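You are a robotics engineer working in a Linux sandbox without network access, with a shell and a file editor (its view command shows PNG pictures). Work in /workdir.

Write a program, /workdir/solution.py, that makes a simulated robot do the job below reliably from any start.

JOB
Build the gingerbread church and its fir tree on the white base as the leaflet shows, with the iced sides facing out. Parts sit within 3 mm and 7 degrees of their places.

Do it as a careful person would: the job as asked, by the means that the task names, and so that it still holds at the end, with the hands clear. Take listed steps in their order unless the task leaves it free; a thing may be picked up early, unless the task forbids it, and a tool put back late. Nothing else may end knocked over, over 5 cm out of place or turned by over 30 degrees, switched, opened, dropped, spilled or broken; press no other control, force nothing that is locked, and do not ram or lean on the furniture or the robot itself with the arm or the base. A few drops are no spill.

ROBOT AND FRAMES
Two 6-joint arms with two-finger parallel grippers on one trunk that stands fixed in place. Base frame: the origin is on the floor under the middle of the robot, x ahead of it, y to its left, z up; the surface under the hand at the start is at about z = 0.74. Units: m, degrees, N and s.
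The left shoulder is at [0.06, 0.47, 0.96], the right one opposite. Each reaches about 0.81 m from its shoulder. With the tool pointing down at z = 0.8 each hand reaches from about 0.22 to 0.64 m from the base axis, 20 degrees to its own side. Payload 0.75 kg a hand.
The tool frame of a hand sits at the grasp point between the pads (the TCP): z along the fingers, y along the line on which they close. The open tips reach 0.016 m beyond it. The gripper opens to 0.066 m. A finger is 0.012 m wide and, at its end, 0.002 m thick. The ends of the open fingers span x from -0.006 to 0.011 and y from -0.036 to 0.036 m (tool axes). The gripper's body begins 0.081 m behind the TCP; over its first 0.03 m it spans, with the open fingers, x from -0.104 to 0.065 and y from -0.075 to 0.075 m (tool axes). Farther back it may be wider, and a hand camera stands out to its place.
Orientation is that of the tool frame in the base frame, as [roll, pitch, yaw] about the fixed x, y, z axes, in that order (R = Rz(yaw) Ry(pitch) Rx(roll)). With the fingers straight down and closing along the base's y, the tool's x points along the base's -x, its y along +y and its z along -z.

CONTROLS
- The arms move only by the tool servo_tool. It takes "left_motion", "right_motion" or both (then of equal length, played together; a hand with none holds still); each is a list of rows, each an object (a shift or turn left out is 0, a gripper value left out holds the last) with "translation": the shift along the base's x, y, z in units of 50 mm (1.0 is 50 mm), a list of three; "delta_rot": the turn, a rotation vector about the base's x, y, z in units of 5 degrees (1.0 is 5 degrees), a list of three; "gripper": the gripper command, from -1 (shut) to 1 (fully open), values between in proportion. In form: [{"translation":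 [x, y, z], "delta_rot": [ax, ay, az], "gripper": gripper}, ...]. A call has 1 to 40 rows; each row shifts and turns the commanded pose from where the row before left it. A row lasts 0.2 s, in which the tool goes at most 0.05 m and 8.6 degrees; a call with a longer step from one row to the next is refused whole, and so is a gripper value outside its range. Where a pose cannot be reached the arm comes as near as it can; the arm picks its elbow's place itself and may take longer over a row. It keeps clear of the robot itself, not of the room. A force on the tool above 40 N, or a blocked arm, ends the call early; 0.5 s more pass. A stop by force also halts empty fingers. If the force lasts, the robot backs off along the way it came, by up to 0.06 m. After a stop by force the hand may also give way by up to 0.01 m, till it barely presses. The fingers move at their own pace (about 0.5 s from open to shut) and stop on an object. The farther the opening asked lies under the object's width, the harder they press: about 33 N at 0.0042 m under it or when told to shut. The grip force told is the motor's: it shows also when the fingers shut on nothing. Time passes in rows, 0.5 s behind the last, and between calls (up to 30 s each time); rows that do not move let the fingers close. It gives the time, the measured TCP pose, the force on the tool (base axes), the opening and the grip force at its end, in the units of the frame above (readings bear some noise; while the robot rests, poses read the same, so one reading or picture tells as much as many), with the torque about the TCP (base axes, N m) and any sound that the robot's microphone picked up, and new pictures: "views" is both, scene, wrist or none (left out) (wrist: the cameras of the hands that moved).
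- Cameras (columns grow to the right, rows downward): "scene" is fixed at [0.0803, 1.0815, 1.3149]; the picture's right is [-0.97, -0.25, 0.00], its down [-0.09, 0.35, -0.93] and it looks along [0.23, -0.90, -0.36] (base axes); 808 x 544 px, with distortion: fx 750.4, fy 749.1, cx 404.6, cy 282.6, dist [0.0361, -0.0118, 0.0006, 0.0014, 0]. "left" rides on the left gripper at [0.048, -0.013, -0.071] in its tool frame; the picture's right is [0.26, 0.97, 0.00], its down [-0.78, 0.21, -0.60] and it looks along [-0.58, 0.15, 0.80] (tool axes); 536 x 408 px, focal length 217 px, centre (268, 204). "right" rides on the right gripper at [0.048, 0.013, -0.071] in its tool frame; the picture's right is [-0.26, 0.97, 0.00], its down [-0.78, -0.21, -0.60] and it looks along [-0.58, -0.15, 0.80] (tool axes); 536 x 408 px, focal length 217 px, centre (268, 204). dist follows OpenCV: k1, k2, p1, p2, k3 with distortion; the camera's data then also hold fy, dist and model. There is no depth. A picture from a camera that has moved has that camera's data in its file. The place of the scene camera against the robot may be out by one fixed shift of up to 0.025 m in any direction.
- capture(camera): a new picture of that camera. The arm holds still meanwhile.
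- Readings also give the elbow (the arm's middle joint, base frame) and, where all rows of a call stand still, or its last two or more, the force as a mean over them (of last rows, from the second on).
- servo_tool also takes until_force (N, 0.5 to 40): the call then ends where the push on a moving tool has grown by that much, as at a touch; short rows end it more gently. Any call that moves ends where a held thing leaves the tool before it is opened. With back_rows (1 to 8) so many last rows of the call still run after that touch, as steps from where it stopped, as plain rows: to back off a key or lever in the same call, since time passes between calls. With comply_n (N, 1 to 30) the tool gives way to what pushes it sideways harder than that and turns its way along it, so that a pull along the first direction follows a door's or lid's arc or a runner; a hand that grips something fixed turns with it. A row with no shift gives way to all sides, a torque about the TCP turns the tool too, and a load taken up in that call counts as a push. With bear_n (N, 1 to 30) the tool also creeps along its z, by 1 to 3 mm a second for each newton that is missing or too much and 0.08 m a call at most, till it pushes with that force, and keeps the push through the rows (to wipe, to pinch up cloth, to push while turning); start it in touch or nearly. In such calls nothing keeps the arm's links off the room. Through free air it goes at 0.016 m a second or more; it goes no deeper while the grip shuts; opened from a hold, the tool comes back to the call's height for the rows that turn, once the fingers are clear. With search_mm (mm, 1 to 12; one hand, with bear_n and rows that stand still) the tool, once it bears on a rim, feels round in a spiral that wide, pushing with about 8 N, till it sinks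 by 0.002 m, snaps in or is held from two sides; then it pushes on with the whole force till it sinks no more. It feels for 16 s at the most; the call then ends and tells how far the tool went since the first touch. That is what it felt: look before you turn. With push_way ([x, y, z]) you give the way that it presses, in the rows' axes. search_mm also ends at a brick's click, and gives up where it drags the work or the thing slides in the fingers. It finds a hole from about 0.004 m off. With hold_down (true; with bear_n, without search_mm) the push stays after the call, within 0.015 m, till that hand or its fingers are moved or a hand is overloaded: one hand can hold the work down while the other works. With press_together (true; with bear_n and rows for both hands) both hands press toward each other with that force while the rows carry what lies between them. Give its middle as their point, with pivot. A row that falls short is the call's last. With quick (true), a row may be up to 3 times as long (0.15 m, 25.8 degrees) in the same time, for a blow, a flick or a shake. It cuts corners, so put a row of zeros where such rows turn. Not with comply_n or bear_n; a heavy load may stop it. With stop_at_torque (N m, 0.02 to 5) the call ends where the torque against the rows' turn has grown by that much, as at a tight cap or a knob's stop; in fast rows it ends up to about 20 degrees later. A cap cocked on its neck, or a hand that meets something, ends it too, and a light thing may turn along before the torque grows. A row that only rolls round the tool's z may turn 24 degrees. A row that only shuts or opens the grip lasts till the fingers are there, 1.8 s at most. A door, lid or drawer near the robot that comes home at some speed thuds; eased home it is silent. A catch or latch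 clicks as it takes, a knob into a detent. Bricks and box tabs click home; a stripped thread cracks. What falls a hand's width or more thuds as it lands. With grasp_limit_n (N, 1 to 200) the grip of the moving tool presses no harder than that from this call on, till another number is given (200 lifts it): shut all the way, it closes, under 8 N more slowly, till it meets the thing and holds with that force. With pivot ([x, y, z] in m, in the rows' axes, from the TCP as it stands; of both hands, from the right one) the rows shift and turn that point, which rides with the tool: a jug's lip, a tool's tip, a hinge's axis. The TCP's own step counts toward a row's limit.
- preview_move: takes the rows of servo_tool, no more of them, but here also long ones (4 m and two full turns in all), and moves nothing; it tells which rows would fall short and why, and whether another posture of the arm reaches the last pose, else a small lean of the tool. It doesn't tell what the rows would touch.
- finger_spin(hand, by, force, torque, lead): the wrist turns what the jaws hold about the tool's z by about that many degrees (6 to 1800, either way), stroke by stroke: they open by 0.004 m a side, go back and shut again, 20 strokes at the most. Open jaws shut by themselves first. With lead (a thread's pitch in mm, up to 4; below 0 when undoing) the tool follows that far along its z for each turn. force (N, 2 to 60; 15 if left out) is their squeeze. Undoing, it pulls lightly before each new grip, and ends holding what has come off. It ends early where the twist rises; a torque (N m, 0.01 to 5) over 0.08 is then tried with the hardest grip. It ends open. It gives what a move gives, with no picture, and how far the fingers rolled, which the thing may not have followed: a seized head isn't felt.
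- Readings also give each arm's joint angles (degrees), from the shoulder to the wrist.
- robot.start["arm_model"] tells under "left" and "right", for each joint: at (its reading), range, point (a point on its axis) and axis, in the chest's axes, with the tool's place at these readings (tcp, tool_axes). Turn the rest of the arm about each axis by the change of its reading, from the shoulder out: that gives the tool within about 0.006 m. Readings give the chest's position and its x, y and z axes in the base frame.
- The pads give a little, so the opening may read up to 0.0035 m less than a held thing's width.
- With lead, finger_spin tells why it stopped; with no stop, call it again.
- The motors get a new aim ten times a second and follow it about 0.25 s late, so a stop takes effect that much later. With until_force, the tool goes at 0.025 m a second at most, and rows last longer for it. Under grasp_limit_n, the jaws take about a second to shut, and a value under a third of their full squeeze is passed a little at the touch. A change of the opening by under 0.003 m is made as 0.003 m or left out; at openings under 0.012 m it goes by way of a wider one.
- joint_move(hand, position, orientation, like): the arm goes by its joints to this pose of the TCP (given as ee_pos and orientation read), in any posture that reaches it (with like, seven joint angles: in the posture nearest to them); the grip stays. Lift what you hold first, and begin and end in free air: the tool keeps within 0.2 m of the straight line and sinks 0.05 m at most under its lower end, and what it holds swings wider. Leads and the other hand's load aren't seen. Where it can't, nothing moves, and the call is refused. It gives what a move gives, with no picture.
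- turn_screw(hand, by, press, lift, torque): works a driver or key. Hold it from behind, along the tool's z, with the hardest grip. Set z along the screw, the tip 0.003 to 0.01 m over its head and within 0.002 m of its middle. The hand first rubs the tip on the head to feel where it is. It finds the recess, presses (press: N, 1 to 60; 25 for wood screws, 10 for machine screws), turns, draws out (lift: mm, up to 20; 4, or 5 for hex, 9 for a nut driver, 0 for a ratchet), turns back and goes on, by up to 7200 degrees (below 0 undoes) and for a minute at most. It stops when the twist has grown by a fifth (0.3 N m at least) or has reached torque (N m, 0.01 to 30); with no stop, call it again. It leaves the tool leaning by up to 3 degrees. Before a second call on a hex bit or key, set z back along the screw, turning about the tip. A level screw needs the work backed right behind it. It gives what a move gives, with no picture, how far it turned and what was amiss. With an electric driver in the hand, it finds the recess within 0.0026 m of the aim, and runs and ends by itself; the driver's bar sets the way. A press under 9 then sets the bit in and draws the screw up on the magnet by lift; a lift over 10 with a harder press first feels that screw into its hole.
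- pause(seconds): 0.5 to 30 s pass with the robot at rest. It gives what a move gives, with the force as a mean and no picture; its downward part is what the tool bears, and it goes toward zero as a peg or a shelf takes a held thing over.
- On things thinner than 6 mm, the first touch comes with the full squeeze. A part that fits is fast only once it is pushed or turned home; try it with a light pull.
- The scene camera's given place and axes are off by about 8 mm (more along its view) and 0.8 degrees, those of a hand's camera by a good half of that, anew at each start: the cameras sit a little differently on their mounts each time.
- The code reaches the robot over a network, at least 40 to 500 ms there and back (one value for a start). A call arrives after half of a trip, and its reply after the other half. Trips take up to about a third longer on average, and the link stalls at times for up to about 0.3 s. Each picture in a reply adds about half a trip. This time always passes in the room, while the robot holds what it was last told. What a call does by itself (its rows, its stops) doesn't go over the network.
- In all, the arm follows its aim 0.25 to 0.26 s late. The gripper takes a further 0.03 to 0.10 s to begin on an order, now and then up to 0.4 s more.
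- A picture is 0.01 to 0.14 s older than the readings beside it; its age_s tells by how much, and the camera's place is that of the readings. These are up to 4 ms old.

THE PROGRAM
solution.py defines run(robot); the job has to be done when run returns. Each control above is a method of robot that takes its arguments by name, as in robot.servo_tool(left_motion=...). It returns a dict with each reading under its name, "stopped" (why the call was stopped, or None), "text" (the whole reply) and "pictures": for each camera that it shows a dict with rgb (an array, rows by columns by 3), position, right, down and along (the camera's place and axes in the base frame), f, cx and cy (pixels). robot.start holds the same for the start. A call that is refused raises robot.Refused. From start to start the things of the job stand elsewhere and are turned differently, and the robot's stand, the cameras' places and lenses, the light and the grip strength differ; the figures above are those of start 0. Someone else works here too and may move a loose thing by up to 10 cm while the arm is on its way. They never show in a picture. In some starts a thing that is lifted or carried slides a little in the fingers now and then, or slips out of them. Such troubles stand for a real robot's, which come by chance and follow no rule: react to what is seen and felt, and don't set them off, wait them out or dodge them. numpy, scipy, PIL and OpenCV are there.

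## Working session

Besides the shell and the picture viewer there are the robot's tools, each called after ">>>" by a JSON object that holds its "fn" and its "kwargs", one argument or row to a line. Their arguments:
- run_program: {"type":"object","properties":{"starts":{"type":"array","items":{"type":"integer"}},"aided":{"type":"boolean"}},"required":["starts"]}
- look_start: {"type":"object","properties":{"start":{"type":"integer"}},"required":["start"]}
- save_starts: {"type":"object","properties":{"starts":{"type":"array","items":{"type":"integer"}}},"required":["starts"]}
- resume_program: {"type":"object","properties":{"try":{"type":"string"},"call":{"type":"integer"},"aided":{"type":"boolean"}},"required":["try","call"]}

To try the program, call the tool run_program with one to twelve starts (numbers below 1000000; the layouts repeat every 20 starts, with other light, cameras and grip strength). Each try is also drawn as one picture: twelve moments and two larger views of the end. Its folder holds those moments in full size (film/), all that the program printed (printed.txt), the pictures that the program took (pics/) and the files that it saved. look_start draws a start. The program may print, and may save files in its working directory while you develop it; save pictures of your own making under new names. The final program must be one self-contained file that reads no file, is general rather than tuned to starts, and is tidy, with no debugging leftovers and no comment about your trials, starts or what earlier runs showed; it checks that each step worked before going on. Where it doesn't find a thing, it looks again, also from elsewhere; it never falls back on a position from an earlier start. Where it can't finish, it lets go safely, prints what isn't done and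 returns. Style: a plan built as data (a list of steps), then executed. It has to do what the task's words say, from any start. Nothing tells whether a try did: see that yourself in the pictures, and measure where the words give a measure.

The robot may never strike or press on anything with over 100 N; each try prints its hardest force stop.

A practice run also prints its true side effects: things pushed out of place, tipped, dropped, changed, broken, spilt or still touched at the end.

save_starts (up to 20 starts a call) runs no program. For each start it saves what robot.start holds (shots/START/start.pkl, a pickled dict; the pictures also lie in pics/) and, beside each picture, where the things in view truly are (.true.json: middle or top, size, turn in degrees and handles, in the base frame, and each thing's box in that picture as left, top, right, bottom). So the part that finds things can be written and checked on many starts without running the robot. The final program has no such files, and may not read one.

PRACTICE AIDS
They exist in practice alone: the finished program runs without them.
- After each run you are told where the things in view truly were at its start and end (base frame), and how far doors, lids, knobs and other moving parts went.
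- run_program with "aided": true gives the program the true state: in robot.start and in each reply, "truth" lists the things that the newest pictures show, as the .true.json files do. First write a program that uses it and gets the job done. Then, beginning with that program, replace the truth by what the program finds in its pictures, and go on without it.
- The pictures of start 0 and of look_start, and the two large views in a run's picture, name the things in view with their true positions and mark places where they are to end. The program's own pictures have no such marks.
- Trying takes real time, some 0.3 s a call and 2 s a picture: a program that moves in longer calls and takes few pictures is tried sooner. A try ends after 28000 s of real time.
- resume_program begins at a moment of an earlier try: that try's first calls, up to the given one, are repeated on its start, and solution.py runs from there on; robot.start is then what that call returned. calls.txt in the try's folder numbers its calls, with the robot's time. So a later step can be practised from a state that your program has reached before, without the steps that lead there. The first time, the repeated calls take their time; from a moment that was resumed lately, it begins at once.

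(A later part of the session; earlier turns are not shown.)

```bash
cd /workdir && cat src/f_kin.py src/g_world.py
```

```text
from e_shapes import *  # DEV

# ---------------------------------------------------------------- the robot's own geometry

SIDE = {"left": 1, "right": -1}
UPPER_ARM, FOREARM, HAND = np.array([60.0, 0, 300]), 300.0, 199.7
CRANK = np.arctan2(UPPER_ARM[0], UPPER_ARM[2])
LOWEST, HIGHEST = np.array([-150, -95, 30, -150, 16, -168]) * DEG, np.array([150, 66, 160, 150, 120, 168]) * DEG
DOWN = np.diag([-1.0, 1.0, -1.0])
WIDEST = 66.0
FINGER = np.array([(0.1, 16), (8.3, 16), (19.4, -32), (24.7, -42.3), (27.3, -46.8), (27.3, -49.5), (25.7, -53),
                   (18, -70), (-10, -70), (-25, -54)])  # its outline in the tool's x and z


def shoulder(hand):
    return np.array([60.0, 470.0 * SIDE[hand], 960.0])


def camera_mount(hand):
    s = SIDE[hand]
    axes = [[0.2555 * s, 0.9668, 0], [-0.776, 0.205 * s, -0.5966], [-0.5768, 0.1525 * s, 0.8025]]
    return pose((48, -12.8 * s, -71.2), orthonormal(axes))


def chain(hand, q):
    """For joint angles (one set or many): the tool's pose, and a point and direction of each axis."""
    q = np.moveaxis(np.asarray(q, float), -1, 0)
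    waist = rz(q[0])
    upper = waist @ ry(q[1])
    fore = upper @ ry(q[2] - np.pi / 2)
    rolled = fore @ rx(q[3])
    last = rolled @ ry(q[4]) @ rx(q[5])
    elbow = shoulder(hand) + upper @ UPPER_ARM
    root, wrist = np.broadcast_to(shoulder(hand), elbow.shape), elbow + FOREARM * fore[..., 0]
    axes = [waist[..., 2], waist[..., 1], waist[..., 1], fore[..., 0], rolled[..., 1], last[..., 0]]
    tool = pose(wrist + HAND * last[..., 0], last @ ry(np.pi / 2))
    return tool, np.stack([root, root, elbow, wrist, wrist, wrist], -2), np.stack(axes, -2)


def joints(hand, tool):
    """The joint angles for tool poses; out of reach, the elbow comes out straight."""
    wrist = tool[..., :3, 3] - HAND * tool[..., :3, 2] - shoulder(hand)
    out, upper = np.hypot(wrist[..., 0], wrist[..., 1]), norm(UPPER_ARM)
    bend = np.arccos(np.clip(((wrist ** 2).sum(-1) - upper ** 2 - FOREARM ** 2) / (2 * upper * FOREARM), -1, 1))
    waist = np.arctan2(wrist[..., 1], wrist[..., 0])
    lean = np.arctan2(out, wrist[..., 2]) - np.arctan2(FOREARM * np.sin(bend), upper + FOREARM * np.cos(bend))
    rest = ry(np.pi / 2 - lean - bend) @ rz(-waist) @ tool[..., :3, :3] @ ry(-np.pi / 2)
    return np.stack([waist, lean - CRANK, bend + CRANK, np.arctan2(rest[..., 1, 0], -rest[..., 2, 0]),
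                     np.arccos(np.clip(rest[..., 0, 0], -1, 1)), np.arctan2(rest[..., 0, 1], rest[..., 0, 2])], -1)


def leeway(q):
    """Degrees that the tightest joint has left; negative where the pose is not to be used."""
    return np.minimum(q - LOWEST, HIGHEST - q).min(-1) / DEG


def gravity_torques(hand, q):
    """Roughly what each joint bears of the arm's weight, in N m."""
    tool, points, axes = chain(hand, q)
    root, elbow, wrist = (points[..., k, :] for k in (1, 2, 3))
    links = ((root + elbow) / 2, 2), ((elbow + wrist) / 2, 3), (wrist + 85 * tool[..., :3, 2], 6)
    return sum((axes * np.cross(centre[..., None, :] - points, -0.008 * UP)).sum(-1) * (np.arange(6) < carried)
               for centre, carried in links)


def finger_sides(opening):
    """The outlines of the inner and the outer side of both fingers, in the tool's frame."""
    back = 16 - FINGER[:, 1]
    sides = [np.c_[FINGER[:, 0], opening / 2 + y, FINGER[:, 1]] for y in (0.1 * back, 2 + 0.39 * np.minimum(back, 72))]
    return np.array([[side * [1, sign, 1] for side in sides] for sign in (1, -1)])


def hand_balls(opening):
    """Balls (x, y, z, radius) that stand for the fingers, the gripper's body and its cameras."""
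    balls = [(48, 0, -82, 28), (-55, 0, -115, 30), (-88, 0, -115, 32), (0, 0, -135, 36), (0, 0, -175, 36)]
    balls += [(x, y, -88, 20) for x in (-12, 20) for y in (-57, -28, 0, 28, 57)]
    for back in (0, 5, 11, 18, 26, 36, 48, 62):
        xs = np.linspace(-0.36 * back, 8.3 + 0.23 * back + 5 * (back > 50), 2 + back // 14)
        for x, y, sign in product(xs, (0.1 * back, 2 + 0.39 * back), (-1, 1)):
            balls.append((x, sign * (opening / 2 + y), 16 - back, 0.03 * back))
    return np.array(balls, float)


def finger_mask(lens, camera, opening):
    """Which pixels the fingers cover, for a camera given in the tool's frame."""
    mask = np.zeros((lens.height, lens.width), np.uint8)
    for inner, outer in lens.project(apply(inv(camera), finger_sides(opening))):
        for polygon in [inner, outer, *np.stack([inner, np.roll(inner, 1, 0), np.roll(outer, 1, 0), outer], 1)]:
            cv2.fillPoly(mask, [np.rint(np.clip(polygon, -2e4, 2e4)).astype(np.int32)], 1)
    return mask


def seat_of_camera(hand, lens, rgb, opening):
    """The camera's pose on the hand, from where the dark fingers show in its picture."""
    light = np.log(np.clip(rgb.max(2), 25, 130).astype(np.float32))
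    shares = np.linspace(0, 1, 12)[:, None]
    tails, runs = [], []
    for inner, outer in finger_sides(opening):
        for a, b, length in ((outer[1], outer[2], 0.7), (inner[0], inner[-1], 0.9), (inner[0], inner[1], 1.0)):
            tails.append(a + (b - a) * length * shares)
            runs.append(np.tile((b - a) / norm(b - a), (len(shares), 1)))
    tails, runs, camera = np.vstack(tails), np.vstack(runs), camera_mount(hand)
    here, ahead = (lens.project(apply(inv(camera), points)) for points in (tails, tails + runs))
    outward = (ahead - here)[:, ::-1] * [-1, 1] / np.linalg.norm(ahead - here, axis=1)[:, None]
    outward *= np.repeat([-1, 1, -1, 1, -1, 1], len(shares))[:, None]
    for step, count, blur in ((1.5, 8, 3.0), (0.5, 4, 1.5), (0.15, 4, 0.8)):
        shifts = np.array(list(product(range(-count, count + 1), repeat=3))) * step
        pixels = lens.project(apply(inv(camera), tails - shifts[:, None]))
        soft = cv2.GaussianBlur(light, (0, 0), blur)
        outside, inside = (cv2.remap(soft, (pixels + k * blur * outward).astype(np.float32), None, cv2.INTER_LINEAR,
                                     borderMode=cv2.BORDER_REPLICATE) for k in (1, -1))
        camera = shifted(camera, shifts[np.argmax((outside - inside).sum(1))])
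    return camera
from f_kin import *  # DEV

# ---------------------------------------------------------------- what is believed about the room
# One Kalman filter holds the errors of both arms, of their cameras and of every thing's pose.


def adjoint(frame):
    """Carries a small shift and turn, given in a frame, over to the base frame."""
    out = np.zeros((6, 6))
    out[:3, :3] = out[3:, 3:] = frame[:3, :3]
    out[:3, 3:] = np.cross(frame[:3, 3], frame[:3, :3].T).T
    return out


class Frame:
    """A pose that is estimated against a parent: another frame, an arm, or nothing."""

    def __init__(self, world, parent, local, doubt):
        self.world, self.parent, self.local = world, parent, local
        self.block = world.enrol(self, doubt)

    @property
    def pose(self):
        return self.local if self.parent is None else self.parent.pose @ self.local

    def motion(self):
        """How the frame moves with each of the filter's unknowns."""
        out = np.zeros((6, self.world.size)) if self.parent is None else self.parent.motion()
        out[:, self.block] += adjoint(self.pose)
        return out

    def correct(self, step):
        self.local = self.local @ twist(step[self.block])

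    def attach(self, parent, doubt, place=None):
        """Ties the frame to a new parent, where it is now or at the given place."""
        place = self.pose if place is None else place
        self.parent, self.local = parent, inv(parent.pose) @ place
        self.world.reset(self.block, doubt)

    def unsettle(self, doubt, pivot=np.eye(4)):
        """Allows for a motion of this size about a pivot, which is given in the frame itself."""
        carry = adjoint(pivot) * doubt
        self.world.covariance[np.ix_(self.block, self.block)] += carry @ carry.T


class Thing(Frame):
    def __init__(self, world, shape, parent, local, doubt):
        super().__init__(world, parent, local, doubt)
        self.shape, self.name = shape, shape.name
        self.edges, self.match = 0, 0.0  # in the last picture: edge points due, and the share found


class ArmModel:
    """Where a tool truly is for given joint readings: each joint is offset and sags."""

    def __init__(self, world, hand):
        self.world, self.hand = world, hand
        self.q, self.opening, self.local = np.zeros(6), WIDEST, np.zeros(12)
        self.block = world.enrol(self, np.array([1, 1, 1, 2.5, 2.5, 4, 0.01, 0.1, 0.2, 0.6, 0.6, 0.01]) * DEG)
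        self.camera = Frame(world, self, camera_mount(hand), spread(4, 0.4))

    def errors(self, q):
        return self.local[:6] + self.local[6:] * gravity_torques(self.hand, q)

    def tool_at(self, q):
        return chain(self.hand, q + self.errors(q))[0]

    def joints_for(self, tool):
        q = joints(self.hand, tool)
        return q - self.errors(q - self.local[:6])

    @property
    def pose(self):
        return self.tool_at(self.q)

    def motion(self):
        _, points, axes = chain(self.hand, self.q + self.errors(self.q))
        columns = np.c_[np.cross(points, axes), axes].T
        out = np.zeros((6, self.world.size))
        out[:, self.block] = np.c_[columns, columns * gravity_torques(self.hand, self.q)]
        return out

    def correct(self, step):
        self.local = self.local + step[self.block]

    def moved_to(self, q):
        far = min(1.0, np.abs(q - self.q).max() / (40 * DEG))
        self.world.loosen(self.block[:6], np.array([0.04, 0.05, 0.06, 0.12, 0.12, 0.12]) * DEG * np.sqrt(far + 0.03))
        self.q = q


class View:
    """A picture, its lens and the pixels in it that tell nothing."""

    def __init__(self, picture):
        self.rgb = np.asarray(picture["rgb"])
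        height, width = self.rgb.shape[:2]
        self.lens = Lens(picture["f"], picture["cx"] - 0.5, picture["cy"] - 0.5, width, height)
        self.told = pose(np.array(picture["position"]) * 1000,
                         orthonormal([picture[axis] for axis in ("right", "down", "along")]))
        self.hidden = np.zeros((height, width), bool)

    def hide_fingers(self, seat, opening):
        fingers = finger_mask(self.lens, seat, opening)
        away = cv2.distanceTransform(1 - fingers, cv2.DIST_L2, 3)
        soft = cv2.GaussianBlur(self.rgb, (3, 3), 0)
        black = ((soft.max(2) < 95) & (np.ptp(soft, axis=2) < 16) & (away < 25)).astype(np.uint8)
        black = cv2.dilate(cv2.erode(black, np.ones((11, 11), np.uint8)), np.ones((15, 15), np.uint8))
        self.hidden = (away < 3) | (black > 0)


# Passes of a fit: the picture's scale, the pixels searched, and the misses (full pixels) still heeded.
WIDE = ((0.25, 4, 12, 4), (0.5, 5, 8, 2))
CLOSE = ((0.5, 4, 5, 1.5), (1.0, 3, 2.5, 0.8), (1.0, 2, 1.0, 0.6))
SHAPE_DOUBT = spread(0.12, 0.2)  # no single picture places a thing better than this


class World:
    def __init__(self):
        self.members, self.things, self.covariance = [], [], np.zeros((0, 0))

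    @property
    def size(self):
        return len(self.covariance)

    def enrol(self, member, doubt):
        block = np.arange(self.size, self.size + len(doubt))
        self.members.append(member)
        self.covariance = np.pad(self.covariance, (0, len(doubt)))
        self.loosen(block, doubt)
        return block

    def loosen(self, block, doubt):
        self.covariance[block, block] += np.square(doubt)

    def reset(self, block, doubt):
        self.covariance[block, :] = self.covariance[:, block] = 0
        self.loosen(block, doubt)

    def add(self, shape, parent, local, doubt):
        self.things.append(Thing(self, shape, parent, local, doubt))
        return self.things[-1]

    def shift(self, step):
        for member in self.members:
            member.correct(step)

    def pin(self, frame, other, spot, wanted, doubt):
        """Takes it as measured that a frame has the wanted pose against another, judged at a spot of that other."""
        back = inv(other.pose @ spot)
        miss = untwist(back @ other.pose @ wanted @ inv(back @ frame.pose))
        link = adjoint(back) @ (frame.motion() - other.motion())
        gain = self.covariance @ link.T @ np.linalg.inv(link @ self.covariance @ link.T + np.diag(doubt ** 2))
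        self.shift(gain @ miss)
        self.covariance = self.covariance - gain @ link @ self.covariance

    def evidence(self, view, camera, things, found, tolerance, trust):
        """Sums up what the matched edges say, as information about the filter's unknowns."""
        eye, eye_motion = camera.pose, camera.motion()
        information, pull = np.zeros((self.size, self.size)), np.zeros(self.size)
        for number, thing in enumerate(things):
            own = found.body == number
            thing.edges, thing.match = int(own.sum()), 0.0
            if thing.edges < 6:
                continue
            points, across = apply(thing.pose, found.points[own]), found.across[own]
            near = apply(inv(eye), points)
            miss = ((found.seen[own] - view.lens.project(near)) * across).sum(1)
            weight = np.clip((found.score[own] - 0.55) / 0.3, 0, 1) / (1 + (miss / tolerance) ** 2) ** 2
            thing.match = float(np.mean(weight > 0.2))
            if thing.match < trust:
                continue
            slope = np.c_[across, -(across * near[:, :2]).sum(1) / near[:, 2]] * view.lens.f / near[:, 2:]
            slope, middle = slope @ eye[:3, :3].T, points.mean(0)
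            rows = np.c_[slope, np.cross(points - middle, slope)]
            square = rows.T @ (rows * weight[:, None]) / tolerance ** 2
            cap = np.linalg.inv(np.eye(6) + square * SHAPE_DOUBT ** 2)
            link = adjoint(pose(-middle)) @ (thing.motion() - eye_motion)
            information += link.T @ (cap @ square @ link)
            pull += link.T @ (cap @ (rows.T @ (weight * miss))) / tolerance ** 2
        return information, pull

    def fit(self, view, camera, passes=CLOSE, things=None):
        """Adjusts all poses until the drawn edges lie on those in the picture."""
        things = self.things if things is None else things
        prior, total = np.linalg.inv(self.covariance), np.zeros(self.size)
        for scale, reach, first, last in passes:
            found = Matches(view.rgb, view.hidden, view.lens, camera.pose,
                            [(thing.shape.mesh, thing.pose) for thing in things], reach, scale, 3, 6000)
            for tolerance in np.geomspace(first, last, 4):
                information, pull = self.evidence(view, camera, things, found, tolerance, 0.25 * (reach <= 2))
                step = np.linalg.solve(prior + information, pull - prior @ total)
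                self.shift(step)
                total += step
        covariance = np.linalg.inv(prior + information)
        self.covariance = (covariance + covariance.T) / 2
```

```bash
cd /workdir && cat src/h_arm.py src/i_plan.py
```

```text
from g_world import *  # DEV

# ---------------------------------------------------------------- driving an arm

STICTION = np.array([0.15, 0.7, 0.3, 0.3, 0.2, 0.15]) * DEG  # how far each joint's aim has to lead it


class Trouble(Exception):
    """A step did not come out as it should."""


def between(path, shift=30.0, turn=6.0):
    """Joint angles along a path, in steps of at most so many millimetres and degrees."""
    out = []
    for a, b in zip(path, path[1:]):
        tools = chain("left", np.linspace(a, b, 7))[0]
        far = np.linalg.norm(np.diff(tools[:, :3], axis=0), axis=1).sum(0)
        count = int(max(far[3] / shift, norm(far[:3]) / np.sqrt(2) / (turn * DEG))) + 1
        out += list(np.linspace(a, b, count + 1)[1:])
    return np.array(out).reshape(-1, 6)


class Arm(ArmModel):
    def __init__(self, robot, world, hand):
        super().__init__(world, hand)
        self.robot, self.held, self.view = robot, None, None
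        self.read(robot.start)
        self.wanted, self.lead = self.q, np.zeros(6)

    def read(self, reply):
        self.reply = reply
        if self.hand in reply["pictures"]:
            self.view = View(reply["pictures"][self.hand])
            told = self.view.told @ inv(camera_mount(self.hand))
        else:
            turn = Rotation.from_euler("xyz", reply[self.hand + "_orientation"], degrees=True)
            told = pose(np.array(reply[self.hand + "_ee_pos"]) * 1000, turn.as_matrix())
        self.moved_to(joints(self.hand, told))
        self.opening = reply[self.hand + "_grip_width"] * 1000
        self.force = np.array(reply.get(self.hand + "_mean force", reply[self.hand + "_wrist_force"]))

    def rows(self, path, pace):
        """Rows along a path of joint angles, with each aim ahead of its joint by the stiction."""
        rows, last = [], chain(self.hand, self.wanted + self.lead)[0]
        for q in between([self.wanted, *path], 32 * pace, 7 * pace):
            self.lead = np.clip(self.lead + 6 * (q - self.wanted), -STICTION, STICTION)
            self.wanted, aim = q, chain(self.hand, q + self.lead)[0]
            step, last = gap(aim, last), aim
            count = int(max(norm(step[:3]) / 49, norm(step[3:]) / (8.4 * DEG))) + 1
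            rows += [{"translation": (step[:3] / 50 / count).tolist(),
                      "delta_rot": (step[3:] / DEG / 5 / count).tolist()} for _ in range(count)]
        return rows

    def move(self, path=(), opening=None, look=False, pace=1.0, rest=0, touching=False, **options):
        """Follows a path of joint angles and tells whether it ran to its end."""
        rows = self.rows(path, pace) + [{} for _ in range(rest if len(path) else max(rest, 1))]
        if opening is not None:
            rows[0]["gripper"] = float(np.clip(2 * opening / WIDEST - 1, -1, 1))
        for first in range(0, len(rows), 40):
            views = "wrist" if look and first + 40 >= len(rows) else "none"
            self.read(self.robot.servo_tool(**{self.hand + "_motion": rows[first:first + 40]}, views=views, **options))
            if self.reply["stopped"] or "commanded pose" in self.reply["text"]:
                self.wanted, self.lead = self.q, np.zeros(6)
                if look:
                    self.move(look=True)
                return False
        if not touching:
            self.wanted = self.q
        if look:
            self.study()
        return True

    def study(self, passes=CLOSE):
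        """Fits the model to the newest picture of this hand's camera."""
        self.view.hide_fingers(self.camera.local, self.opening)
        self.world.fit(self.view, self.camera, passes)

    def straight(self, *tools):
        """Joint angles that lead the tool straight through these poses."""
        path, last = [], self.tool_at(self.wanted)
        for tool in tools:
            step = gap(tool, last)
            count = int(max(norm(step[:3]) / 20, norm(step[3:]) / (6 * DEG))) + 1
            path += [pose(last[:3, 3] + step[:3] * k / count, rot(step[3:] * k / count) @ last[:3, :3])
                     for k in range(1, count + 1)]
            last = tool
        path = self.joints_for(np.array(path))
        if leeway(path).min() < -9 or np.abs(np.diff([self.wanted, *path], axis=0)).max() > 60 * DEG:
            raise Trouble(f"the {self.hand} hand cannot reach there")
        return path

    def settle(self, tool, within=0.7, tries=3):
        """Nudges the tool until its readings put it at the pose."""
        for _ in range(tries):
            off = gap(tool, self.pose)
            if norm(off[:3]) < within and norm(off[3:]) < within * DEG:
                return
            self.move(self.straight(tool))
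from h_arm import *  # DEV

# ---------------------------------------------------------------- finding free ways and good grips

ROOM = 22.0  # kept around everything on the way
STAND_OFF = 40.0  # from here the open hand goes straight to its grip


def box_balls(shape, frame):
    """Small balls along the edges of a shape's boxes."""
    points = []
    for middle, half in shape.boxes:
        grid = np.array(list(product(*[np.linspace(-1, 1, int(h / 9) + 2) if h > 5 else [0.0] for h in half])))
        points.append(middle + grid[np.abs(grid).max(1) == 1] * (half - 3))
    points = apply(frame, np.vstack(points))
    return np.c_[points, np.full(len(points), 4.5)]


def arm_balls(arm, q, balls):
    """Middles and radii of the given balls of the hand and of balls along the forearm."""
    tool, points, _ = chain(arm.hand, q + arm.errors(q))
    forearm = points[:, 2:3] + np.linspace(0, 1, 7)[:, None] * (points[:, 3:4] - points[:, 2:3])
    return np.concatenate([apply(tool, balls[:, :3]), forearm], 1), np.r_[balls[:, 3], np.full(7, 38.0)]


class Obstacles:
    """The things as boxes, a slope for the leaflet that leans behind them, and the other arm."""

    def __init__(self, arm, without=()):
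        self.arm = arm
        self.boxes = [(thing.pose @ pose(middle), half) for thing in arm.world.things
                      if thing is not arm.held and thing not in without for middle, half in thing.shape.boxes]
        back = max(frame[0, 3] + np.abs(frame[0, :3]) @ half for frame, half in self.boxes[1:])
        slope = pose((back + 30, 0, arm.world.things[0].pose[2, 3]), ry(-50 * DEG)) @ pose((200, 0, -100))
        self.boxes.append((slope, np.array([200, 1000, 100])))
        middles, radii = arm_balls(arm.other, arm.other.q[None], hand_balls(arm.other.opening))
        self.other = middles[0], radii

    def gaps(self, q, balls):
        """For each set of joint angles, how far the arm is from the nearest obstacle (up to 40 mm)."""
        middles, radii = arm_balls(self.arm, q, balls)
        least = np.full(len(q), 40.0)
        low, high = (middles - radii[:, None]).min(1) - 40, (middles + radii[:, None]).max(1) + 40
        for frame, half in self.boxes:
            reach = np.abs(frame[:3, :3]) @ half
            near = ((frame[:3, 3] + reach > low) & (frame[:3, 3] - reach < high)).all(1)
            if near.any():
                out = np.abs(apply(inv(frame), middles[near])) - half
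                apart = np.linalg.norm(np.maximum(out, 0), axis=-1) + np.minimum(out.max(-1), 0)
                least[near] = np.minimum(least[near], (apart - radii).min(1))
        others, sizes = self.other
        for k in np.nonzero(((others.max(0) + 40 > low) & (others.min(0) - 40 < high)).all(1))[0]:
            least[k] = min(least[k], (cdist(middles[k], others) - radii[:, None] - sizes).min() - 10)
        return least


def route(arm, goal, opening=None):
    """A path of joint angles to the goal that keeps the arm and its load clear of everything."""
    balls = hand_balls(arm.opening if opening is None else opening)
    if arm.held:
        balls = np.vstack([balls, box_balls(arm.held.shape, arm.held.local)])
    obstacles, chance = Obstacles(arm), np.random.default_rng(0)
    end_gaps = obstacles.gaps(np.array([arm.wanted, goal]), balls) - 1.5
    rise_and_fold = np.array([[0, -1, 0, 0, 1, 0], [0, -1, 1.6, 0, -0.6, 0]]) * DEG
    paths = [[arm.wanted, goal]]
    for size in np.linspace(3, 45, 500):
        shares = np.abs(chance.normal(0, 0.12, (2, 1))) * [[1], [-1]] + [[0], [1]]
        vias = arm.wanted + shares * (goal - arm.wanted) + chance.uniform(0, size, (2, 2)) @ rise_and_fold
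        vias = np.clip(vias + chance.normal(0, 0.12 * size * DEG, (2, 6)), LOWEST + 4 * DEG, HIGHEST - 4 * DEG)
        paths.append([arm.wanted, *vias, goal])
    best = (-np.inf, None)
    for path in paths:
        for shift, turn in ((60, 30), (12, 6)):
            q = between(path, shift, turn)
            tips = chain(arm.hand, np.vstack([arm.wanted, goal, q]))[0][:, :3, 3]
            needed = np.minimum(ROOM, (end_gaps + 0.25 * cdist(tips[2:], tips[:2])).min(1))
            spare = (obstacles.gaps(q, balls) - needed).min()
            if spare <= best[0]:
                break
        else:
            best = (spare, path[1:])
            if spare >= 0:
                break
    if best[0] < -8:
        raise Trouble(f"there is no free way for the {arm.hand} arm")
    return best[1]


def travel(arm, tool, opening=None, look=False):
    if not arm.move(route(arm, arm.joints_for(tool), opening), opening, look, rest=int(look)):
        raise Trouble(f"the {arm.hand} arm was stopped on its way")


def backed(tool, by=STAND_OFF):
    return tool @ pose((0, 0, -by))


def viewpoint(arm, point, towards, distance):
    """A free tool pose whose camera sees the point, as nearly as it can from the given direction."""
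    ray = Lens(217, 268, 204, 536, 408).rays((268, 90))
    ray, tools, costs = ray / norm(ray), [], []
    onto_ray = orthonormal([(1, 0, 0), np.cross(ray, (1, 0, 0)), ray]).T
    rolls = rz(np.arange(0, 360, 20) * DEG)
    for heading, steep, farther in product(range(0, 360, 20), range(5, 126, 15), (0, 40, 90, 160)):
        axes = rz(heading * DEG) @ ry(np.pi + steep * DEG)
        cameras = pose(point - axes[:, 2] * (distance + farther), axes @ rolls @ onto_ray)
        tools.append(cameras @ inv(arm.camera.local))
        costs.append(2 * norm(axes[:, 2] + towards / norm(towards)) + farther / 150 + 0.5 * tools[-1][:, 2, 2])
    tools, costs = np.vstack(tools), np.concatenate(costs)
    q = arm.joints_for(tools)
    costs += 0.1 * np.abs(q - arm.q).max(1)
    order = [k for k in np.argsort(costs) if leeway(q[k]) > 5]
    obstacles, balls = Obstacles(arm), hand_balls(WIDEST)
    for first in range(0, len(order), 60):
        some = np.array(order[first:first + 60])
        free = some[obstacles.gaps(q[some], balls) > 28]
        if len(free):
            return tools[free[0]]
    return None


PAD = np.array([4.0, 0.0, 10.0])  # the middle of the fingers' hold, in the tool's frame
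Grip = namedtuple("Grip", "tool width opening cost")


def grips_at(spots, yaws, tilts, width, opening):
    """Grips on spots (x, y, z, cost) of a part, closing along its y turned by a yaw, leaning sideways."""
    return [Grip(pose(spot[:3], rz(yaw * DEG) @ ry(tilt * DEG) @ DOWN) @ pose(-PAD), width, opening,
                 spot[3] + (tilt / 40) ** 2) for spot, yaw, tilt in product(spots, yaws, tilts)]


def plate_grips(*spots):
    spots = {(x * sign, 0, z, cost) for x, z, cost in spots for sign in (-1, 1)}
    return grips_at(sorted(spots), (0, 180), range(-80, 81, 10), 8.0, 26.0)


GRIPS = {
    GABLE: plate_grips((0, 78, 0), (20, 68, 0.5)),
    LONG_WALL: plate_grips((0, 52, 0), (20, 52, 0.5)),
    NARROW_WALL: plate_grips((0, 108, 0)),
    WIDE_WALL: plate_grips((0, 108, 0), (0, 116, 0.5)),
    TREE_FOOT: plate_grips((0, 26, 0)),
    SPIRE_FOOT: plate_grips((0, 23, 0)),
    TREE_TOP: plate_grips((0, 55, 0)),
    SPIRE_TOP: plate_grips((0, 64, 0)),
    ROOF: grips_at([(0, 0, 17.5, 0)], range(0, 360, 15), range(-50, 51, 10), 20.0, 44.0),
    STICK: grips_at([(x, 0, 3, abs(x) / 40) for x in (-20, 0, 20)], (0, 180), range(-50, 51, 10), 10.0, 28.0),
    LID: grips_at([(0, 0, 12, 0)], (90, 270), range(-60, 61, 10), 58.0, WIDEST),
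}


def strain(arm, part, tools, opening):
    """How ill each row of tool poses suits the arm: infinite if out of reach or not free."""
    q = arm.joints_for(tools)
    spare = leeway(q).min(1)
    costs = np.full(len(q), np.inf)
    fit = (spare > 0) & (np.abs(np.diff(q, axis=1)).max((1, 2)) < 90 * DEG)
    if fit.any():
        gaps = Obstacles(arm, [part]).gaps(q[fit].reshape(-1, 6), hand_balls(opening)).reshape(fit.sum(), -1).min(1)
        costs[fit] = np.where(gaps > 0.5, 3 * np.exp(-spare[fit] / 8) + 3 * np.exp(-np.abs(gaps) / 4), np.inf)
    return costs
```

```bash
cd /workdir && cat dev/common.py dev/harness.py dev/fake.py solution.py
```

```text
import sys; sys.path[:0]=['/workdir/src','/workdir/dev']
import os; os.environ['OPENBLAS_NUM_THREADS']='1'
from g_world import *
import pickle,time,json
from mont import mont
np.set_printoptions(precision=2,suppress=True,linewidth=200)
OFF={s:np.array(o+(0,))*50. for s,o in enumerate([(0,0),(-1,2),(0,2),(0,-1),(0,2),(1,1),(0,2),(0,2),(0,0),(0,0),(0,0),(0,2),(0,3),(1,-1),(-1,0),(0,0),(-1,1),(0,2),(-1,1),(1,1)])}
LAY=[(GABLE,530,-270),(GABLE,530,-415),(LONG_WALL,440,-285),(LONG_WALL,440,-425),(NARROW_WALL,530,340),(NARROW_WALL,530,255),(WIDE_WALL,530,165),(WIDE_WALL,425,325),(SPIRE_FOOT,425,170),(SPIRE_TOP,425,245),(TREE_FOOT,315,210),(TREE_TOP,315,310),(ROOF,300,-150),(ROOF,300,40),(STICK,295,-380)]
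def lidof(s):
    t=[t for c in ['scene','right'] for t in json.load(open(f'/workdir/shots/{s}/pics/000_{c}.true.json'))['things'] if 'lid' in t['name']][0]
    return at(t['centre'][0]*1000,t['centre'][1]*1000,0,t['yaw'])
def furnish(w,off,lid):
    flat=spread((1.5,1.5,.1),(.1,.1,1.5))
    w.mat=w.add(MAT,None,at(0,0,750),spread((.01,.01,3),.02))
    w.base=w.add(BASE,w.mat,at(460+off[0],-50+off[1],0,-90),flat)
    for sh,x,y in LAY:
        T=at(x+off[0],y+off[1],0,-90)
        if sh.stand: w.add(sh,w.add(sh.stand,w.mat,T,flat),at(0,0,sh.raised),spread((.4,.3,.1),(.7,.1,.5)))
        else: w.add(sh,w.mat,T,flat)
    w.add(LID,w.mat,lid,flat)
def overlay(view,cam,things,k=1,hid=True):
    fa,_,col,own=render(view.lens.scaled(k),cam,[(t.shape.mesh,t.pose) for t in things]); im=cv2.resize(view.rgb,fa.shape[::-1],interpolation=cv2.INTER_CUBIC)
    o=own[fa]; e=(o!=np.roll(o,1,0))|(o!=np.roll(o,1,1))
    if hid: e&=cv2.resize(view.hidden.astype(np.uint8),fa.shape[::-1])==0
    im[e]=(im[e]*.3+np.array([255,0,255])*.7).astype(np.uint8); return im
def e6(v): return '[%s | %s]'%(' '.join('%.2f'%x for x in v[:3]),' '.join('%.2f'%(x/DEG) for x in v[3:]))
from common import *
from i_plan import *
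import traceback
class Log:
    def __init__(s,w,A): s.w,s.A,s.L,s.out=w,A,[],open('out.txt','w',buffering=1)
    def p(s,*a): print(*a,file=s.out)
    def __call__(s,a,tag,p=None):
        s.L.append(dict(tag=tag,hand=a.hand,view=a.view,cam=a.camera.pose,things=[(t.name,t.pose) for t in s.w.things],tools={h:b.pose for h,b in s.A.items()},q=a.q,opening=a.opening,truth=a.reply.get('truth')))
        cv2.imwrite('o%03d.png'%(len(s.L)-1),overlay(a.view,a.camera.pose,s.w.things)[...,::-1])
        s.p('#%d'%(len(s.L)-1),a.hand[0],tag,a.reply['time'],'w%.1f'%a.opening,a.reply[a.hand+'_grip_force'],a.force,p and (p.name,p.edges,round(p.match,2)))
    def save(s): pickle.dump(s.L,open('log.pkl','wb'))
def setup(robot):
    tr=robot.start['truth']; get=lambda n:[t for t in tr if n in t['name']][0]
    off=np.array(get('spire top')['centre'])*1000-[425,245,804]; l=get('lid')
    w=World(); A={h:Arm(robot,w,h) for h in SIDE}; furnish(w,off,at(l['centre'][0]*1000,l['centre'][1]*1000,0,l['yaw']))
    A['left'].other,A['right'].other=A['right'],A['left']; log=Log(w,A); w.off=off
    for h,a in A.items():
        a.camera.attach(a,spread(1,.4),a.pose@seat_of_camera(h,a.view.lens,a.view.rgb,66))
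        for _ in range(3):
            P=w.covariance.copy(); w.reset(np.arange(36,w.size),np.full(w.size-36,1e-4)); a.study(((.125,4,25,8),)+WIDE); w.covariance=P
        a.study(); log(a,'start')
    return w,A,log
park=lambda a:travel(a,pose((250,470*SIDE[a.hand],1040),DOWN),66)
from common import *
from i_plan import *
import kin
class Fake:
    """ideal robot without pictures' content: smoke tests only"""
    def __init__(s,start):
        s.start=pickle.load(open(f'/workdir/shots/{start}/start.pkl','rb')); s.start['truth']=[t for c in ['scene','right','left'] for t in json.load(open(f'/workdir/shots/{start}/pics/000_{c}.true.json'))['things']]
        s.T={h:kin.tread(s.start,h) for h in SIDE}; s.g={h:.066 for h in SIDE}; s.t=0; s.n=0
    def servo_tool(s,views='none',**k):
        r=dict(s.start); r['pictures']={}; s.n+=1
        for h in SIDE:
            for row in k.get(h+'_motion',[]):
                s.T[h]=pose(s.T[h][:3,3]+np.array(row.get('translation',[0,0,0]))*.05,rot(np.array(row.get('delta_rot',[0,0,0.]))*5*DEG)@s.T[h][:3,:3]); s.t+=.2
                if 'gripper' in row: s.g[h]=max(.008,(row['gripper']+1)*.033)
            r[h+'_ee_pos']=s.T[h][:3,3]; r[h+'_orientation']=Rotation.from_matrix(s.T[h][:3,:3]).as_euler('xyz',degrees=True); r[h+'_grip_width']=s.g[h]
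            if views=='wrist' and h+'_motion' in k:
                C=s.T[h]@kin.MOUNT[h]; r['pictures'][h]=dict(s.start['pictures'][h],position=C[:3,3],right=C[:3,0],down=C[:3,1],along=C[:3,2],rgb=np.full((408,536,3),120,np.uint8))
        s.t+=.7; r['time']=s.t; r['text']=''; r['stopped']=None
        return r
if __name__=='__main__':
    sys.path.insert(0,'/workdir'); import solution
    os.makedirs('/tmp/fk',exist_ok=True); os.chdir('/tmp/fk'); f=Fake(int(sys.argv[1])); t=time.time(); solution.run(f); print(f.n,f.t,time.time()-t)
import sys; sys.path.insert(0,'/workdir/dev')
from harness import *
def servo(robot,w,A,log,R):
        D=[]
        for a in A.values(): park(a)
        for h,a in A.items(): travel(a,pose((430,130*SIDE[h],930),rz(-90*DEG*SIDE[h])@DOWN),30)
        aim={h:a.wanted+a.lead for h,a in A.items()}; home={h:a.pose for h,a in A.items()}
        def send(seq,tag,goal,**kw):
            rows={}
            for h in A:
                T=chain(h,np.vstack([aim[h],seq[h]]))[0]; aim[h]=np.array(seq[h][-1])
                rows[h+'_motion']=[{'translation':(s[:3]/50).tolist(),'delta_rot':(s[3:]/DEG/5).tolist()} for s in (gap(b,c) for c,b in zip(T,T[1:]))]
                if tag[0]==5: r=robot.joint_move(hand=h,position=(T[-1][:3,3]/1000).tolist(),orientation=Rotation.from_matrix(T[-1][:3,:3]).as_euler('xyz',degrees=True).tolist())
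            if tag[0]!=5: r=robot.servo_tool(**rows,**kw)
            for a in A.values(): a.read(r)
            D.append(dict(tag=tag,seq=seq,goal=goal,q={h:a.q for h,a in A.items()},r={k:v for k,v in r.items() if k not in('truth','pictures')}))
        wig=np.array([0,0,0,0,0,1.])*DEG
        for m in (0,1,2,3,4,5):
            off={h:aim[h]-A[h].q-A[h].lead for h in A}
            for k in range(16 if m<5 else 8):
                goal={h:a.joints_for(shifted(home[h],R.normal(0,2.5,3))) for h,a in A.items()}
                for it in range(3):
                    seq={}
                    for h,a in A.items():
                        a.lead=np.clip(a.lead+12*(goal[h]-a.q),-STICTION,STICTION); c=goal[h]+a.lead+off[h]
                        seq[h]=[[c,c+2*wig,c],[c,c+4*wig,c-4*wig,c+2*wig,c],[c],[c],[c],[c]][m]
                    send(seq,(m,k,it),goal,**[{},{},{'until_force':40},{'comply_n':30},{'quick':True},{}][m])
                    for h,a in A.items(): off[h]=aim[h]-a.q-a.lead
            pickle.dump(D,open('D.pkl','wb'))
def insert(robot,w,A,log,R):
    hand='left'; a=A[hand]; park(a.other)
    find=lambda sh:[t for t in w.things if t.shape is sh][0]
    for d in ((-.5,SIDE[hand]*.3,1),(-.2,SIDE[hand],.8)):
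        travel(a,viewpoint(a,w.base.pose[:3,3],np.array(d),200),66,True); log(a,'survey',w.base)
    sh,slot=(WIDE_WALL,at(-50,-26,18))
    p=find(sh); S=lambda:w.base.pose@slot
    G=GRIPS[p.shape]; tools=np.array([g.tool for g in G]); T=p.pose@tools
    g=G[np.argmin(strain(a,p,np.stack([backed(T),T,shifted(T,UP*30)],1),G[0].opening)+[g.cost for g in G]+.1*np.abs(a.joints_for(T)[:,5]))]
    travel(a,backed(p.pose@g.tool),g.opening,True); log(a,'above',p)
    a.move(a.straight(p.pose@g.tool),pace=.5); a.settle(p.pose@g.tool,1.2,2); a.move(look=True); log(a,'at',p); pad=pose(PAD)
    a.move(opening=4.8,rest=3); p.unsettle(spread(.3,(1.5,.3,.5)))
    w.pin(p,a,pad,inv(g.tool),spread((50,.3,50),(1,50,1))); a.move(look=True); log(a,'shut',p)
    p.attach(a,spread(.2,.2)); a.held=p; first=p.local
    a.move(a.straight(shifted(a.pose,UP*30)),pace=.2); p.unsettle(spread((.3,.1,.3),1),inv(p.local)@pad); a.move(look=True); log(a,'lift',p)
    go=lambda poses,**k:a.move(a.straight(*[S()@x@inv(p.local) for x in poses]),**k)
    now=lambda:untwist(inv(S())@p.pose)
    inhand=lambda:e6(untwist(inv(pad)@p.local@inv(first)@pad))
    travel(a,S()@at(0,0,15)@inv(p.local),look=True); log(a,'over '+inhand(),p)
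    for k in range(27):
        v=k%3; ex,ey=0,[0,-1,1,0,-2,2,0,-3,3][k//3]; th=[0,0,4][v]*DEG
        P=lambda y,z,t=th:pose((ex,ey+y,z+4*np.sin(t)),rx(t))
        mid=0
        go([P(0,12),P(mid,5)],pace=.3); p.unsettle(spread((.5,.1,.5),(.5,1,.5)),inv(p.local)@pad); a.move(look=True); log(a,'pre '+inhand(),p)
        tz=[t['foot_top_z'][0] for t in a.reply['truth'] if 'wide' in t['name']]; b=now()
        if v==0: go([P(0,-5)],pace=.03,touching=True)
        else:
            n=36; go([P(mid+2.*np.sin(i*np.pi/3)*min(1,(n-i)/12),2-i/n*7) for i in range(1,n+1)],touching=True)
        c=now(); f=a.force; d=None
        if c[2]<-1.2:
            go([P(-ey,-7,0),P(-ey,-10,0)],pace=.1,touching=True); d='%.1f %.1f'%(now()[2],a.force[2])
        log.p('TRY',k,'v',v,'ey',ey,inhand(),'true z %.0f'%(max(tz)*1000-768),b[:3],c[:3],f[2],d)
        a.move(a.straight(shifted(a.pose,UP*(14-now()[2]))),pace=.15)
def run(robot):
    w,A,log=setup(robot); R=np.random.default_rng(1)
    try: (insert if w.off[1]>20 else servo)(robot,w,A,log,R)
    except Exception: traceback.print_exc(file=log.out)
    log.save()
```

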